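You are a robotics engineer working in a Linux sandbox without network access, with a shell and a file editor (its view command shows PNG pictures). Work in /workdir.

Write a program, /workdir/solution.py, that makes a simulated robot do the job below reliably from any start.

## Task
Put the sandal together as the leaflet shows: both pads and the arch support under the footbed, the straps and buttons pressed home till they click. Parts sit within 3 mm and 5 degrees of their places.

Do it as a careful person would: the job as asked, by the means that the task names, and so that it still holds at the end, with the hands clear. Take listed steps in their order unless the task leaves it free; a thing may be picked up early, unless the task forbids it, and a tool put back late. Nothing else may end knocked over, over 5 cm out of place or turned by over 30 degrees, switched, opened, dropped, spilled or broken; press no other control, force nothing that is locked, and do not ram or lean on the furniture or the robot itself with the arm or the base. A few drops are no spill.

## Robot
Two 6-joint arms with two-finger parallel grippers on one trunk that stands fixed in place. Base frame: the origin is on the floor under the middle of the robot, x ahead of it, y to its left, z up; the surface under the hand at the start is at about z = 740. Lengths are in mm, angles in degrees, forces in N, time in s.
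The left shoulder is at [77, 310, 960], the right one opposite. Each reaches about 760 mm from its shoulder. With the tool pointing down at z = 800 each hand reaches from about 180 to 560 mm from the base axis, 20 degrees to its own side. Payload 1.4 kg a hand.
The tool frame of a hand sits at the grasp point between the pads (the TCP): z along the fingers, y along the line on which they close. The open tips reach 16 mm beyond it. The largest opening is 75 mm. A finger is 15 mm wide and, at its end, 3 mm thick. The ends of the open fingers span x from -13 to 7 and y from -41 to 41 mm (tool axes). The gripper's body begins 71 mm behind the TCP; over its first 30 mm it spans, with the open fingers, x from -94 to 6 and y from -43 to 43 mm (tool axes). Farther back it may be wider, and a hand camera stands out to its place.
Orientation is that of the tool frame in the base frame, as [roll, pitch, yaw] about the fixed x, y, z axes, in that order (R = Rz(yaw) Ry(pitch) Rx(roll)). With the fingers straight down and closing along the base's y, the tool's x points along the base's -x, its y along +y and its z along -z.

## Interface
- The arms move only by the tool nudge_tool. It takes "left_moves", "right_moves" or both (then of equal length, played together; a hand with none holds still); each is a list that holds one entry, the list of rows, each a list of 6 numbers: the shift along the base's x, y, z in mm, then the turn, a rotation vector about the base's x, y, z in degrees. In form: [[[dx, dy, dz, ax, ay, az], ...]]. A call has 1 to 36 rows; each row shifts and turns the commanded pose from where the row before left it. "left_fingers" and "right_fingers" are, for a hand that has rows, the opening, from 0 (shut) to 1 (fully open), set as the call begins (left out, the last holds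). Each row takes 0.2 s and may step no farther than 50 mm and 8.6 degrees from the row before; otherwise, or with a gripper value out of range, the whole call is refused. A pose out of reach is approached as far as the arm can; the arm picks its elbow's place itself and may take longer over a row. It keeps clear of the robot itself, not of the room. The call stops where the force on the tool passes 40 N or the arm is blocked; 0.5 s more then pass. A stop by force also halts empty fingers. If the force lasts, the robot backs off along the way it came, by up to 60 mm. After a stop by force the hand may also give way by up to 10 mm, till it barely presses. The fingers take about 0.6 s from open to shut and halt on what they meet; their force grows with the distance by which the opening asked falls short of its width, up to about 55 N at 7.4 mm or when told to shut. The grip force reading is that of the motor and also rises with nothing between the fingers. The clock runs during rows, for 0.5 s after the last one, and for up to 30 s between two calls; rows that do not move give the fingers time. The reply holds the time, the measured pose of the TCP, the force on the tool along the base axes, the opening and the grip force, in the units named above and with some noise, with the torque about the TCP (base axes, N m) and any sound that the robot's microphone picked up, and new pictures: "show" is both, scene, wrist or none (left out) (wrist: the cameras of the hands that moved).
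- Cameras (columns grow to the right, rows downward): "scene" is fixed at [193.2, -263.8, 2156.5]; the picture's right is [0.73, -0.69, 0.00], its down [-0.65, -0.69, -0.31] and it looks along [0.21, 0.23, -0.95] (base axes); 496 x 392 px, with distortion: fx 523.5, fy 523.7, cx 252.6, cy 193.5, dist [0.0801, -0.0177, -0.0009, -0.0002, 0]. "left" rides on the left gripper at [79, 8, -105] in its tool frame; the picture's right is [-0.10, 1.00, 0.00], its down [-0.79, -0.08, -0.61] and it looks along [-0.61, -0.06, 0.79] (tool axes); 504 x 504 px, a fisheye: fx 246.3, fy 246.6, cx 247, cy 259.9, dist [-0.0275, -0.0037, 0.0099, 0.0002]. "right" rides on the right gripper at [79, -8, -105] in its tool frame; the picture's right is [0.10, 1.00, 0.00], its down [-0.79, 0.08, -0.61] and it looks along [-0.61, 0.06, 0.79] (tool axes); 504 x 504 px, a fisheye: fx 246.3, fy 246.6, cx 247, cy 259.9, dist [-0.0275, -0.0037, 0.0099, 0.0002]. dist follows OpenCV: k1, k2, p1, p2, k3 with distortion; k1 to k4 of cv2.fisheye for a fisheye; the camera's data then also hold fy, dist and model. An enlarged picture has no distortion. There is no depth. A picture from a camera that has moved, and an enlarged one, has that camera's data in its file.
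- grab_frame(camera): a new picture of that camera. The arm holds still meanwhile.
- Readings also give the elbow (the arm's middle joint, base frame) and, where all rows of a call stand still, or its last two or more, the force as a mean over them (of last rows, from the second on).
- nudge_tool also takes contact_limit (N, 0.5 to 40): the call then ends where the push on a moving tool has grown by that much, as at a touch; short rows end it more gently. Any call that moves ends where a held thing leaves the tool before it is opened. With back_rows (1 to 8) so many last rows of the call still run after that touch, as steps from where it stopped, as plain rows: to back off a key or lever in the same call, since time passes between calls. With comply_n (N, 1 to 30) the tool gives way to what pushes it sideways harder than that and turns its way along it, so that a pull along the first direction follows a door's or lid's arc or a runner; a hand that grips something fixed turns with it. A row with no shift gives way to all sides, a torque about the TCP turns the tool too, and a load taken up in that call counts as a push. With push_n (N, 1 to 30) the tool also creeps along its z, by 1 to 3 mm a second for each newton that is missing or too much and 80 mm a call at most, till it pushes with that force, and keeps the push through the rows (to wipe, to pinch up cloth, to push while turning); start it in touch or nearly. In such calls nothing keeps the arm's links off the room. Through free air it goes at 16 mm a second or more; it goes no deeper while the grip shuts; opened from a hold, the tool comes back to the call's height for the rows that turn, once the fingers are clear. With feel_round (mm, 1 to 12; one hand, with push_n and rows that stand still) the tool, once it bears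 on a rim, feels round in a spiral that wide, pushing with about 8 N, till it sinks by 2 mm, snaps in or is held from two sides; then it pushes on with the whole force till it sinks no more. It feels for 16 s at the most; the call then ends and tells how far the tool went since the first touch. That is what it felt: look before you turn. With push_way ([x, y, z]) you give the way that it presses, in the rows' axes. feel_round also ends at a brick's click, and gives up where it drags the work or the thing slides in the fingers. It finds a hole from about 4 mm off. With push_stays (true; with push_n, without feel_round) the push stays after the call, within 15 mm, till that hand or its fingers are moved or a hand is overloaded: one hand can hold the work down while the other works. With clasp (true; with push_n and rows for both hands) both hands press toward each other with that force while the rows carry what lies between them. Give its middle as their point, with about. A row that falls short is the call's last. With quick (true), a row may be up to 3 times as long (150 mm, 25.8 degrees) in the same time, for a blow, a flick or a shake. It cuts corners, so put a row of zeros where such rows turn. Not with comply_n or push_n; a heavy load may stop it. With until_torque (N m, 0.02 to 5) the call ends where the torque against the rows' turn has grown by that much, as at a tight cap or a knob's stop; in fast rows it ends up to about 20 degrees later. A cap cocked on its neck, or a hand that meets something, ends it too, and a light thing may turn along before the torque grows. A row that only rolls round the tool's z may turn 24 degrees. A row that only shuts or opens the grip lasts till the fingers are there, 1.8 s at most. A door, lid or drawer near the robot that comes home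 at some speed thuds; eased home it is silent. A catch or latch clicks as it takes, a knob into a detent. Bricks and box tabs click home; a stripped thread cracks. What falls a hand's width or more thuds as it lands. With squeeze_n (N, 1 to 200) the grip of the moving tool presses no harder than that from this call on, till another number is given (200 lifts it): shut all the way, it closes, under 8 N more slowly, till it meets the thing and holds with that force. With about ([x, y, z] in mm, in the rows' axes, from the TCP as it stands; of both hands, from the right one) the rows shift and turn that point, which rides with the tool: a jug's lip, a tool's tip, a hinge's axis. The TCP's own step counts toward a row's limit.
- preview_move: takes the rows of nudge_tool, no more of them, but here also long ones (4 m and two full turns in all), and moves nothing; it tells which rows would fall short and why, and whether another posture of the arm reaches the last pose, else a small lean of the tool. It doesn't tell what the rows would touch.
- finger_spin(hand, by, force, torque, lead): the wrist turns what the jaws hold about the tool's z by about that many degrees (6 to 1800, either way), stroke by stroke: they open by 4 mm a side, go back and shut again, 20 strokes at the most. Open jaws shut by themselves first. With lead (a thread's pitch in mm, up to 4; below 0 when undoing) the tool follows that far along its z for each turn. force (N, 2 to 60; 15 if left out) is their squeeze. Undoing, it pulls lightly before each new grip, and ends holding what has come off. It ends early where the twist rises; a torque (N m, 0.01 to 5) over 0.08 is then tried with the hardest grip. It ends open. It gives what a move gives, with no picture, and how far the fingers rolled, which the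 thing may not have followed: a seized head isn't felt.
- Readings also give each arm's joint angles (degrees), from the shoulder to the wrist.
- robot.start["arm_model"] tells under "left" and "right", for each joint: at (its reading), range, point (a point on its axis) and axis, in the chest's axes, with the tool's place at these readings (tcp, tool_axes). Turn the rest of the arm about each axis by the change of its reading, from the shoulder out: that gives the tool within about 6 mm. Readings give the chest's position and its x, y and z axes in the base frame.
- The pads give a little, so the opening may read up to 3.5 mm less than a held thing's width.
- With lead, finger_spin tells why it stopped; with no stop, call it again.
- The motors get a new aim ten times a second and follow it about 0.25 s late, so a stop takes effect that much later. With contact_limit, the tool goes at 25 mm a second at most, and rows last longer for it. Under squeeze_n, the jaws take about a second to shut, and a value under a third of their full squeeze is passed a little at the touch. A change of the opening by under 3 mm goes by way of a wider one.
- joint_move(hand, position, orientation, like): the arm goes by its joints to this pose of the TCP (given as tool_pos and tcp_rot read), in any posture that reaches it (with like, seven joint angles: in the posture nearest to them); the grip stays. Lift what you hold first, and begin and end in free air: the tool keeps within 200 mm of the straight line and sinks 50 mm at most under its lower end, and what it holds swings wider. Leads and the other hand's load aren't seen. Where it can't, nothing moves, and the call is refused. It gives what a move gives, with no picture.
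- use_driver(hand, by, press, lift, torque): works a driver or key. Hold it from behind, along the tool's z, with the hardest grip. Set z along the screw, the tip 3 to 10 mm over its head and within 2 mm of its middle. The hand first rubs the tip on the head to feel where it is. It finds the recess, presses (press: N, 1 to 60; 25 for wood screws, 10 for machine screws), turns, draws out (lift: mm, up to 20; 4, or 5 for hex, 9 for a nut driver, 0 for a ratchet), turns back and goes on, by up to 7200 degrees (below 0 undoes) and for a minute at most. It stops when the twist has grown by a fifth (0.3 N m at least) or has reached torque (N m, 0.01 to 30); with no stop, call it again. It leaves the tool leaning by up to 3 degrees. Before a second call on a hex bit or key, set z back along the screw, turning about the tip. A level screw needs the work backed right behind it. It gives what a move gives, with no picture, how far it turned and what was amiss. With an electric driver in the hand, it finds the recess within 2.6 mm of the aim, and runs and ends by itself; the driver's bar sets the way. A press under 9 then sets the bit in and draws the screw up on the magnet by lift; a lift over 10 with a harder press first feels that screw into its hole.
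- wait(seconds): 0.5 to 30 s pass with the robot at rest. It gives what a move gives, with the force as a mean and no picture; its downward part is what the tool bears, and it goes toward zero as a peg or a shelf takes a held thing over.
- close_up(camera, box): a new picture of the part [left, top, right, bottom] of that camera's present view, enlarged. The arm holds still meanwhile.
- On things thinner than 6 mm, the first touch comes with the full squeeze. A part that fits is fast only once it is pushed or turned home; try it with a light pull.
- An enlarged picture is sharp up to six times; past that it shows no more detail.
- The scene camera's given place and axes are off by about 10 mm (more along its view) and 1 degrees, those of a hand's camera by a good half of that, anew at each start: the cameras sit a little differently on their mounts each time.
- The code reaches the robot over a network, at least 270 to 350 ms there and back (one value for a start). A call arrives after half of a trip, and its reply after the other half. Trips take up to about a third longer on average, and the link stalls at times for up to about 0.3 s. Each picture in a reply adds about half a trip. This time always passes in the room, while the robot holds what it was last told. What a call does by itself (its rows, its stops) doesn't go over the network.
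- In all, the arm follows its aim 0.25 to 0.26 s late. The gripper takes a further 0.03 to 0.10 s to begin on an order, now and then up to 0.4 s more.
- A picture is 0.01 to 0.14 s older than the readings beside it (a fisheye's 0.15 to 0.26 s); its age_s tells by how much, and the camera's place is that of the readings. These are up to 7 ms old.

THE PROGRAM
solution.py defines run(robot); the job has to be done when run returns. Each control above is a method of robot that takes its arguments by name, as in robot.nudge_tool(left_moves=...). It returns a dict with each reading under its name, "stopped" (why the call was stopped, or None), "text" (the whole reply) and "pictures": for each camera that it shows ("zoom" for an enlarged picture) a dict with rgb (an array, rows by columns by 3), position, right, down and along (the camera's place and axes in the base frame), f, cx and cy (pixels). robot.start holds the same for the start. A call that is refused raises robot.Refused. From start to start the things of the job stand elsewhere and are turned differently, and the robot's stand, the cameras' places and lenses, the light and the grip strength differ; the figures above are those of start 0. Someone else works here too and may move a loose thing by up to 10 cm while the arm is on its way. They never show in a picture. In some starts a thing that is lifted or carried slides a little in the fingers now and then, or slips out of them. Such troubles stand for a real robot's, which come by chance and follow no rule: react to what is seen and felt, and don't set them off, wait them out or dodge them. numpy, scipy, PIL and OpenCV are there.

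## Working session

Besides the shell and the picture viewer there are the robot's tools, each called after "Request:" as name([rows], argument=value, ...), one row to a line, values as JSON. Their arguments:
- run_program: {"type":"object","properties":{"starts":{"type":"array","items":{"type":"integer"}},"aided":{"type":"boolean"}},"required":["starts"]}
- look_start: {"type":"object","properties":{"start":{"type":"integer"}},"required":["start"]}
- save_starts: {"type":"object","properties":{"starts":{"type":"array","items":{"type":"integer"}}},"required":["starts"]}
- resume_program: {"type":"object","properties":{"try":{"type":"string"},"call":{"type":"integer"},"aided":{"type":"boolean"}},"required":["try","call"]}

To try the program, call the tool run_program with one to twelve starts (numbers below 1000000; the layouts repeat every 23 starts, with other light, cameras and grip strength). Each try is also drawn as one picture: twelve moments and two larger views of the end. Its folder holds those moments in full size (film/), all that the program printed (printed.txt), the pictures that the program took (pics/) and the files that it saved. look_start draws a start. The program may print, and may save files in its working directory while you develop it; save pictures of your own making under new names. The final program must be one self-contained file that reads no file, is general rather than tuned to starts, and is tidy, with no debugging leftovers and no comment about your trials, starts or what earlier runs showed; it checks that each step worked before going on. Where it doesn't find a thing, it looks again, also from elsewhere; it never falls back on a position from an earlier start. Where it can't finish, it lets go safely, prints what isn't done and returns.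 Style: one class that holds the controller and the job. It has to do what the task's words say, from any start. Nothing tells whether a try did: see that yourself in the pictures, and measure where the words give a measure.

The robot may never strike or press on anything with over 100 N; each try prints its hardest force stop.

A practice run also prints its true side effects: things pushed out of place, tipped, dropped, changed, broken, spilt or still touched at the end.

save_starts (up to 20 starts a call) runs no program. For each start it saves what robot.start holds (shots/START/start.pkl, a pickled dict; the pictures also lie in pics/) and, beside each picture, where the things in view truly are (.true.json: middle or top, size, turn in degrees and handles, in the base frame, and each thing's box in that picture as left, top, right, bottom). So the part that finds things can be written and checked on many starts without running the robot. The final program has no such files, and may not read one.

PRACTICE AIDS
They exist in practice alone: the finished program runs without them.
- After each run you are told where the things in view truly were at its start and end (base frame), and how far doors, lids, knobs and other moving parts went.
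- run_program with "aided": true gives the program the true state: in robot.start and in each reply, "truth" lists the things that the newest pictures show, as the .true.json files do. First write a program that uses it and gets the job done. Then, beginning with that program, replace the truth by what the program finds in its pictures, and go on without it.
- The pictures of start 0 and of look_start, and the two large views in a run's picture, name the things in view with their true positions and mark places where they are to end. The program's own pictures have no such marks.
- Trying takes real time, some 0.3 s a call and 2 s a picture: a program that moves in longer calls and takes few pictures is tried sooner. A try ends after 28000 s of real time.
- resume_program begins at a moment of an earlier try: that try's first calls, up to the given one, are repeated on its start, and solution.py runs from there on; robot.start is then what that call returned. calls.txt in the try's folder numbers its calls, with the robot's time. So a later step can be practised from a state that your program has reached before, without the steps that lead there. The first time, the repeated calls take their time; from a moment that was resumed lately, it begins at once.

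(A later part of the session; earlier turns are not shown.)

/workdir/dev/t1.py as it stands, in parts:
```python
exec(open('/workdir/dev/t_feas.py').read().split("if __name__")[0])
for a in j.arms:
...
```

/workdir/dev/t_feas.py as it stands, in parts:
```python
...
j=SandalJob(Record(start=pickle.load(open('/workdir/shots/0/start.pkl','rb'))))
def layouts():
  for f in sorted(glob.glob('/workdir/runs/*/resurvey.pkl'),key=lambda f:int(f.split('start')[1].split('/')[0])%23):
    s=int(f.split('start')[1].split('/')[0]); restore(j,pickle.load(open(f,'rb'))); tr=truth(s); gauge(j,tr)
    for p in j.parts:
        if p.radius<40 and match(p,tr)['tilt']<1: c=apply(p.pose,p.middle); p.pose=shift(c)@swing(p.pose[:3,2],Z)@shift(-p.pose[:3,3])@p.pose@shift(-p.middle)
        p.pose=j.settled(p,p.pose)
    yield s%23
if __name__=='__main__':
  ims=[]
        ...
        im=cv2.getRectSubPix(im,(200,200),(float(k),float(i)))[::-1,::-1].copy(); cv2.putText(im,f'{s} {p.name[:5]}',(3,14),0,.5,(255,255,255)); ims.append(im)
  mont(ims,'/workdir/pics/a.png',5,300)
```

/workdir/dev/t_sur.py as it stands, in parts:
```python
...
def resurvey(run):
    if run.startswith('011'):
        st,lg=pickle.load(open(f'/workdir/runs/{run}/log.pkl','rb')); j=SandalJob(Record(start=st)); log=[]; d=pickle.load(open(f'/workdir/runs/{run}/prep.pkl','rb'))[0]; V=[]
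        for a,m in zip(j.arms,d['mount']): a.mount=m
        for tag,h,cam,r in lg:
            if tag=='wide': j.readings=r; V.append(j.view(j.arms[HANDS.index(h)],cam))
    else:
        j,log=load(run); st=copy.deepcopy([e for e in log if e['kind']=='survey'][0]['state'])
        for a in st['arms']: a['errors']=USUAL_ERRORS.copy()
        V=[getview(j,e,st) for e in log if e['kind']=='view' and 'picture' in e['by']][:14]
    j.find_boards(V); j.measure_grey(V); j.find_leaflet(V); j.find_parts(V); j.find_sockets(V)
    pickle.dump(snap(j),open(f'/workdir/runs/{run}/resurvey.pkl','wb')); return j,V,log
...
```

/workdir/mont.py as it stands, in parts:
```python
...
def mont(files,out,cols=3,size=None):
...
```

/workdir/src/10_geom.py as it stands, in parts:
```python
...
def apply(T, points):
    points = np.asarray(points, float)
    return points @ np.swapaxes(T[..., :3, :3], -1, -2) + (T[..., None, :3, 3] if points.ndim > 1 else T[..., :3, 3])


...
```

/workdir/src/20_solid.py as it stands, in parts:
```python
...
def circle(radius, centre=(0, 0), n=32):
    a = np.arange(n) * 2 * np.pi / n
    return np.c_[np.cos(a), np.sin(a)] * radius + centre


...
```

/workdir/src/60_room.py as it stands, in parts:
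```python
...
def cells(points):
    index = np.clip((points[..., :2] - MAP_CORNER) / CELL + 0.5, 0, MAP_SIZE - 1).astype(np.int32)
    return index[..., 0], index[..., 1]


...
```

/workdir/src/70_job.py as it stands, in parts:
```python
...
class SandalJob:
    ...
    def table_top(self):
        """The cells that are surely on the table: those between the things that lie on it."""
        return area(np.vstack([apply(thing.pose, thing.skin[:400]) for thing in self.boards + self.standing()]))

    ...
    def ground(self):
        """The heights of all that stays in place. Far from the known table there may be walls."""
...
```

Request:
run_program(starts=[140,141,142,144,145,159,160], aided=true)

```text
start 140: the program ran to its end; ended at 229 s after 86 calls; force stops 0; side effects: none; picture: runs/014_start140/film.png
truly, at the start (base frame, mm): sandal outsole middle [596.0, -181.0, 749.0], turned 89.0 degrees; heel pad middle [328.0, 105.0, 747.0], turned -107.0 degrees; ball pad middle [418.0, -162.0, 747.0], turned 119.0 degrees; arch support middle [486.0, 276.0, 753.0], turned 92.0 degrees; footbed middle [530.0, 96.0, 758.0], turned 162.0 degrees; instep strap middle [344.0, -347.0, 783.0], turned -101.0 degrees; middle strap middle [331.0, -243.0, 776.0], turned -8.0 degrees; toe strap middle [683.0, -422.0, 766.0], turned 136.0 degrees; strap button middle [400.0, -241.0, 746.0], turned 159.0 degrees; strap button middle [521.0, -355.0, 746.0], turned 3.0 degrees; footbed board middle [529.0, 118.0, 744.0], turned -87.0 degrees; strap board middle [497.0, -535.0, 750.0], turned -93.0 degrees
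truly, at the end (base frame, mm): sandal outsole middle [596.0, -181.0, 749.0], turned 89.0 degrees; heel pad middle [328.0, 105.0, 747.0], turned -107.0 degrees; ball pad middle [418.0, -162.0, 747.0], turned 119.0 degrees; arch support middle [486.0, 276.0, 753.0], turned 92.0 degrees; footbed middle [530.0, 96.0, 758.0], turned 162.0 degrees; instep strap middle [344.0, -347.0, 783.0], turned -101.0 degrees; middle strap middle [331.0, -243.0, 776.0], turned -8.0 degrees; toe strap middle [683.0, -422.0, 766.0], turned 136.0 degrees; strap button middle [400.0, -241.0, 746.0], turned 159.0 degrees; strap button middle [521.0, -355.0, 746.0], turned 3.0 degrees; strap board middle [497.0, -535.0, 750.0], turned -93.0 degrees; footbed board middle [529.0, 118.0, 744.0], turned -87.0 degrees

start 141: the program ran to its end; ended at 243 s after 84 calls; force stops 0; side effects: none; picture: runs/014_start141/film.png
truly, at the start (base frame, mm): sandal outsole middle [468.0, -36.0, 749.0], turned -175.0 degrees; heel pad middle [273.0, 120.0, 747.0], turned -140.0 degrees; ball pad middle [611.0, 107.0, 747.0], turned -146.0 degrees; arch support middle [375.0, 74.0, 756.0], turned -24.0 degrees; footbed middle [368.0, 449.0, 749.0], turned -50.0 degrees; instep strap middle [423.0, -382.0, 792.0], turned 76.0 degrees; middle strap middle [446.0, -203.0, 776.0], turned -95.0 degrees; toe strap middle [577.0, -379.0, 771.0], turned -123.0 degrees; strap button middle [315.0, -305.0, 755.0], turned 99.0 degrees; strap button middle [438.0, -455.0, 755.0], turned 124.0 degrees; footbed board middle [438.0, 208.0, 744.0], turned -90.0 degrees; strap board middle [436.0, -410.0, 750.0], turned -88.0 degrees
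truly, at the end (base frame, mm): sandal outsole middle [468.0, -36.0, 749.0], turned -175.0 degrees; heel pad middle [273.0, 120.0, 747.0], turned -140.0 degrees; ball pad middle [611.0, 107.0, 747.0], turned -146.0 degrees; arch support middle [375.0, 74.0, 756.0], turned -24.0 degrees; footbed middle [368.0, 449.0, 749.0], turned -50.0 degrees; instep strap middle [423.0, -382.0, 792.0], turned 76.0 degrees; middle strap middle [446.0, -203.0, 776.0], turned -95.0 degrees; toe strap middle [577.0, -379.0, 771.0], turned -123.0 degrees; strap button middle [315.0, -305.0, 755.0], turned 99.0 degrees; strap button middle [438.0, -455.0, 755.0], turned 124.0 degrees; footbed board middle [438.0, 208.0, 744.0], turned -90.0 degrees; strap board middle [436.0, -410.0, 750.0], turned -88.0 degrees

start 142: the program ran to its end; ended at 217 s after 84 calls; force stops 0; side effects: none; picture: runs/014_start142/film.png
truly, at the start (base frame, mm): sandal outsole middle [463.0, -162.0, 749.0], turned -12.0 degrees; heel pad middle [429.0, 2.0, 747.0], turned 74.0 degrees; ball pad middle [390.0, 355.0, 754.0], turned 42.0 degrees; arch support middle [318.0, 111.0, 756.0], turned 96.0 degrees; footbed middle [499.0, 234.0, 758.0], turned -86.0 degrees; instep strap middle [258.0, -226.0, 783.0], turned -147.0 degrees; middle strap middle [310.0, -381.0, 760.0], turned -30.0 degrees; toe strap middle [523.0, -492.0, 771.0], turned -17.0 degrees; strap button middle [291.0, -544.0, 755.0], turned 178.0 degrees; strap button middle [424.0, -487.0, 755.0], turned -58.0 degrees; strap board middle [388.0, -412.0, 750.0], turned -90.0 degrees; footbed board middle [388.0, 208.0, 744.0], turned -90.0 degrees; sandal leaflet middle [726.0, -81.0, 873.0],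 turned -92.0 degrees
truly, at the end (base frame, mm): sandal outsole middle [463.0, -162.0, 749.0], turned -12.0 degrees; heel pad middle [429.0, 2.0, 747.0], turned 74.0 degrees; ball pad middle [390.0, 355.0, 754.0], turned 42.0 degrees; arch support middle [318.0, 111.0, 756.0], turned 96.0 degrees; footbed middle [499.0, 234.0, 758.0], turned -86.0 degrees; instep strap middle [258.0, -226.0, 783.0], turned -147.0 degrees; middle strap middle [310.0, -381.0, 760.0], turned -30.0 degrees; toe strap middle [523.0, -492.0, 771.0], turned -17.0 degrees; strap button middle [291.0, -544.0, 755.0], turned 178.0 degrees; strap button middle [424.0, -487.0, 755.0], turned -58.0 degrees; strap board middle [388.0, -412.0, 750.0], turned -90.0 degrees; footbed board middle [388.0, 208.0, 744.0], turned -90.0 degrees

start 144: the program ran to its end; ended at 232 s after 84 calls; force stops 0; side effects: none; picture: runs/014_start144/film.png
truly, at the start (base frame, mm): sandal outsole middle [451.0, 14.0, 749.0], turned 2.0 degrees; heel pad middle [464.0, 212.0, 754.0], turned -36.0 degrees; ball pad middle [374.0, 242.0, 756.0], turned -12.0 degrees; arch support middle [544.0, 234.0, 747.0], turned -101.0 degrees; footbed middle [503.0, 426.0, 758.0], turned -179.0 degrees; instep strap middle [600.0, -453.0, 751.0], turned 90.0 degrees; middle strap middle [518.0, -143.0, 780.0], turned -74.0 degrees; toe strap middle [387.0, -408.0, 771.0], turned 98.0 degrees; strap button middle [260.0, -248.0, 755.0], turned 180.0 degrees; strap button middle [327.0, -103.0, 746.0], turned -134.0 degrees; footbed board middle [388.0, 358.0, 744.0], turned -90.0 degrees; strap board middle [388.0, -262.0, 750.0], turned -90.0 degrees
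truly, at the end (base frame, mm): sandal outsole middle [451.0, 14.0, 749.0], turned 2.0 degrees; heel pad middle [464.0, 212.0, 754.0], turned -36.0 degrees; ball pad middle [374.0, 242.0, 756.0], turned -12.0 degrees; arch support middle [544.0, 234.0, 747.0], turned -101.0 degrees; footbed middle [503.0, 426.0, 758.0], turned -179.0 degrees; instep strap middle [600.0, -453.0, 751.0], turned 90.0 degrees; middle strap middle [518.0, -143.0, 780.0], turned -74.0 degrees; toe strap middle [387.0, -408.0, 771.0], turned 98.0 degrees; strap button middle [260.0, -248.0, 755.0], turned 180.0 degrees; strap button middle [327.0, -103.0, 746.0], turned -134.0 degrees; strap board middle [388.0, -262.0, 750.0], turned -90.0 degrees; footbed board middle [388.0, 358.0, 744.0], turned -90.0 degrees

start 145: the program ran to its end; ended at 225 s after 84 calls; force stops 0; side effects: none; picture: runs/014_start145/film.png
truly, at the start (base frame, mm): sandal outsole middle [561.0, -154.0, 749.0], turned 94.0 degrees; heel pad middle [332.0, 355.0, 747.0], turned -49.0 degrees; ball pad middle [438.0, 377.0, 747.0], turned -169.0 degrees; arch support middle [371.0, 250.0, 756.0], turned 93.0 degrees; footbed middle [474.0, 144.0, 758.0], turned -82.0 degrees; instep strap middle [357.0, -394.0, 792.0], turned 128.0 degrees; middle strap middle [402.0, -223.0, 751.0], turned -78.0 degrees; toe strap middle [388.0, -593.0, 771.0], turned -38.0 degrees; strap button middle [566.0, -503.0, 755.0], turned 155.0 degrees; strap button middle [575.0, -599.0, 755.0], turned 49.0 degrees; footbed board middle [438.0, 158.0, 744.0], turned -90.0 degrees; strap board middle [438.0, -466.0, 750.0], turned -89.0 degrees
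truly, at the end (base frame, mm): sandal outsole middle [561.0, -154.0, 749.0], turned 94.0 degrees; heel pad middle [332.0, 355.0, 747.0], turned -49.0 degrees; ball pad middle [438.0, 377.0, 747.0], turned -169.0 degrees; arch support middle [371.0, 250.0, 756.0], turned 93.0 degrees; footbed middle [474.0, 144.0, 758.0], turned -82.0 degrees; instep strap middle [357.0, -394.0, 792.0], turned 128.0 degrees; middle strap middle [402.0, -223.0, 751.0], turned -78.0 degrees; toe strap middle [388.0, -593.0, 771.0], turned -38.0 degrees; strap button middle [566.0, -503.0, 755.0], turned 155.0 degrees; strap button middle [575.0, -599.0, 755.0], turned 49.0 degrees; footbed board middle [438.0, 158.0, 744.0], turned -90.0 degrees; strap board middle [438.0, -466.0, 750.0], turned -89.0 degrees

start 159: the program ran to its end; ended at 226 s after 85 calls; force stops 0; side effects: none; picture: runs/014_start159/film.png
truly, at the start (base frame, mm): sandal outsole middle [470.0, -118.0, 749.0], turned -91.0 degrees; heel pad middle [298.0, 406.0, 747.0], turned -112.0 degrees; ball pad middle [347.0, 277.0, 756.0], turned 106.0 degrees; arch support middle [255.0, 262.0, 756.0], turned 179.0 degrees; footbed middle [525.0, 169.0, 757.0], turned -105.0 degrees; instep strap middle [401.0, -422.0, 792.0], turned -164.0 degrees; middle strap middle [496.0, -564.0, 780.0], turned -112.0 degrees; toe strap middle [348.0, -530.0, 771.0], turned 179.0 degrees; strap button middle [224.0, -122.0, 746.0], turned -56.0 degrees; strap button middle [301.0, -517.0, 755.0], turned -36.0 degrees; footbed board middle [378.0, 198.0, 744.0], turned -93.0 degrees; strap board middle [363.0, -424.0, 750.0], turned -88.0 degrees
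truly, at the end (base frame, mm): sandal outsole middle [470.0, -118.0, 749.0], turned -91.0 degrees; heel pad middle [298.0, 406.0, 747.0], turned -112.0 degrees; ball pad middle [347.0, 277.0, 756.0], turned 106.0 degrees; arch support middle [255.0, 262.0, 756.0], turned 179.0 degrees; footbed middle [525.0, 169.0, 757.0], turned -105.0 degrees; instep strap middle [401.0, -422.0, 792.0], turned -164.0 degrees; middle strap middle [496.0, -564.0, 780.0], turned -112.0 degrees; toe strap middle [348.0, -530.0, 771.0], turned 179.0 degrees; strap button middle [224.0, -122.0, 746.0], turned -56.0 degrees; strap button middle [301.0, -517.0, 755.0], turned -36.0 degrees; strap board middle [363.0, -424.0, 750.0], turned -88.0 degrees; footbed board middle [378.0, 198.0, 744.0], turned -93.0 degrees

start 160: the program ran to its end; ended at 243 s after 86 calls; force stops 0; side effects: none; picture: runs/014_start160/film.png
truly, at the start (base frame, mm): sandal outsole middle [540.0, -53.0, 749.0], turned -91.0 degrees; heel pad middle [350.0, -38.0, 747.0], turned -163.0 degrees; ball pad middle [336.0, 46.0, 747.0], turned 151.0 degrees; arch support middle [410.0, 182.0, 756.0], turned 102.0 degrees; footbed middle [580.0, 252.0, 758.0], turned 61.0 degrees; instep strap middle [344.0, -386.0, 792.0], turned 175.0 degrees; middle strap middle [453.0, -440.0, 785.0], turned -161.0 degrees; toe strap middle [364.0, -237.0, 771.0], turned 20.0 degrees; strap button middle [428.0, -533.0, 746.0], turned 174.0 degrees; strap button middle [586.0, -373.0, 751.0], turned 51.0 degrees; strap board middle [438.0, -362.0, 750.0], turned -90.0 degrees; footbed board middle [467.0, 266.0, 744.0], turned -99.0 degrees
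truly, at the end (base frame, mm): sandal outsole middle [540.0, -53.0, 749.0], turned -91.0 degrees; heel pad middle [350.0, -38.0, 747.0], turned -163.0 degrees; ball pad middle [336.0, 46.0, 747.0], turned 151.0 degrees; arch support middle [410.0, 182.0, 756.0], turned 102.0 degrees; footbed middle [580.0, 252.0, 758.0], turned 61.0 degrees; instep strap middle [344.0, -386.0, 792.0], turned 175.0 degrees; middle strap middle [453.0, -440.0, 785.0], turned -161.0 degrees; toe strap middle [364.0, -237.0, 771.0], turned 20.0 degrees; strap button middle [428.0, -533.0, 746.0], turned 174.0 degrees; strap button middle [586.0, -373.0, 751.0], turned 51.0 degrees; strap board middle [438.0, -362.0, 750.0], turned -90.0 degrees; footbed board middle [467.0, 266.0, 744.0], turned -99.0 degrees
```

```bash
cd /workdir; for r in 140 141 142 144 145 159 160; do echo 014_start$r; done | sed -i 's/x/x/' /dev/null; sed -i "s/and 'picture' in e\['by'\]\]\[:14\]/and 'picture' in e['by'] and 'look_round' in e['by']][:16]/" dev/t_sur.py; python dev/t_sur.py 014_start140 014_start141 014_start142 014_start144 & python dev/t_sur.py 014_start145 014_start159 014_start160; wait
cat > dev/t_map.py <<'E'
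exec(open('/workdir/dev/t_feas.py').read().split("if __name__")[0])
def draw(j,extra=()):
    H=j.ground(); im=cv2.cvtColor(np.uint8(np.clip(110+(H-740)*5,0,200)),cv2.COLOR_GRAY2BGR); im[~j.table_top()&(H<741)]=80
    col={'outs':(0,0,0),'foot':(90,150,200),'heel':(0,120,255),'ball':(0,230,230),'arch':(255,200,255),'toe ':(0,0,255),'midd':(255,255,255),'inst':(255,80,0),'butt':(0,255,0)}
    for p in j.parts: im[cells(apply(p.pose,p.skin))]=col[p.name[:4]]
    for P,c in extra: im[cells(P)]=c
    for a in j.arms: cv2.circle(im,tuple(int(x) for x in cells(a.base[:3,3])[::-1]),245,(0,255,255))
    return im[130:490,70:810][::-1,::-1].copy()
if __name__=='__main__':
  ims={}
  for s in layouts():
    im=draw(j); cv2.putText(im,str(s),(3,25),0,1,(0,255,255),2); ims[s]=im
  mont(list(ims.values()),'/workdir/pics/a.png',4,480)
E
python dev/t_map.py
```

```text
014_start145 16.4s 208MB out 0/+2/0; hee 1/+3/4; arc 1/+0/1; bal 1/+1/5; foo 0/+1/0; toe 1/+2/0; mid 1/+1/0; ins 1/+1/0; but 3/-2/3; but 3/-1/4;  639
014_start159 15.7s 269MB out 0/+2/0; hee 1/+1/5; arc 0/+0/0; bal 0/+2/9; foo 0/+0/0; toe 3/+2/0; mid 2/+4/0; ins 2/+1/0; but 0/+2/4; but 1/+0/9;  835
014_start160 14.1s 269MB out 0/+1/0; hee 0/+1/3; arc 1/+3/12; bal 2/+3/16; foo 1/+0/0; toe 1/+0/0; mid 0/+1/0; ins 0/+0/0; but 0/+0/-14; but 1/+1/3;  784
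014_start140 16.7s 209MB out 0/+3/0; hee 1/+2/1; arc 1/+0/1; bal 2/+3/9; foo 1/+0/1; toe 1/+0/0; mid 1/+3/1; ins 1/+2/0; but 1/+2/9; but 0/+1/2;  891
014_start141 14.6s 271MB out 1/+3/0; hee 1/+1/5; arc 1/+1/2; bal 0/+4/18; foo 0/+0/0; toe 1/+0/0; mid 1/+1/0; ins 1/+1/0; but 1/+0/6; but 0/+0/1;  787
014_start142 14.5s 271MB out 1/+3/0; hee 0/+1/4; arc 0/+2/20; bal 0/+0/-1; foo 0/+0/0; toe 1/+0/0; mid 1/+2/-2; ins 0/+1/0; but 3/-2/10; but 5/-3/12;  926
014_start144 13.2s 272MB out 2/+5/0; hee 4/+0/-4; arc 3/+5/40; bal 4/+1/7; foo 1/+0/0; toe 4/+1/0; mid 2/+2/0; ins 1/+2/-1; but 3/+1/7; but 1/+4/7;  814sed: couldn't edit /dev/null: not a regular file
```

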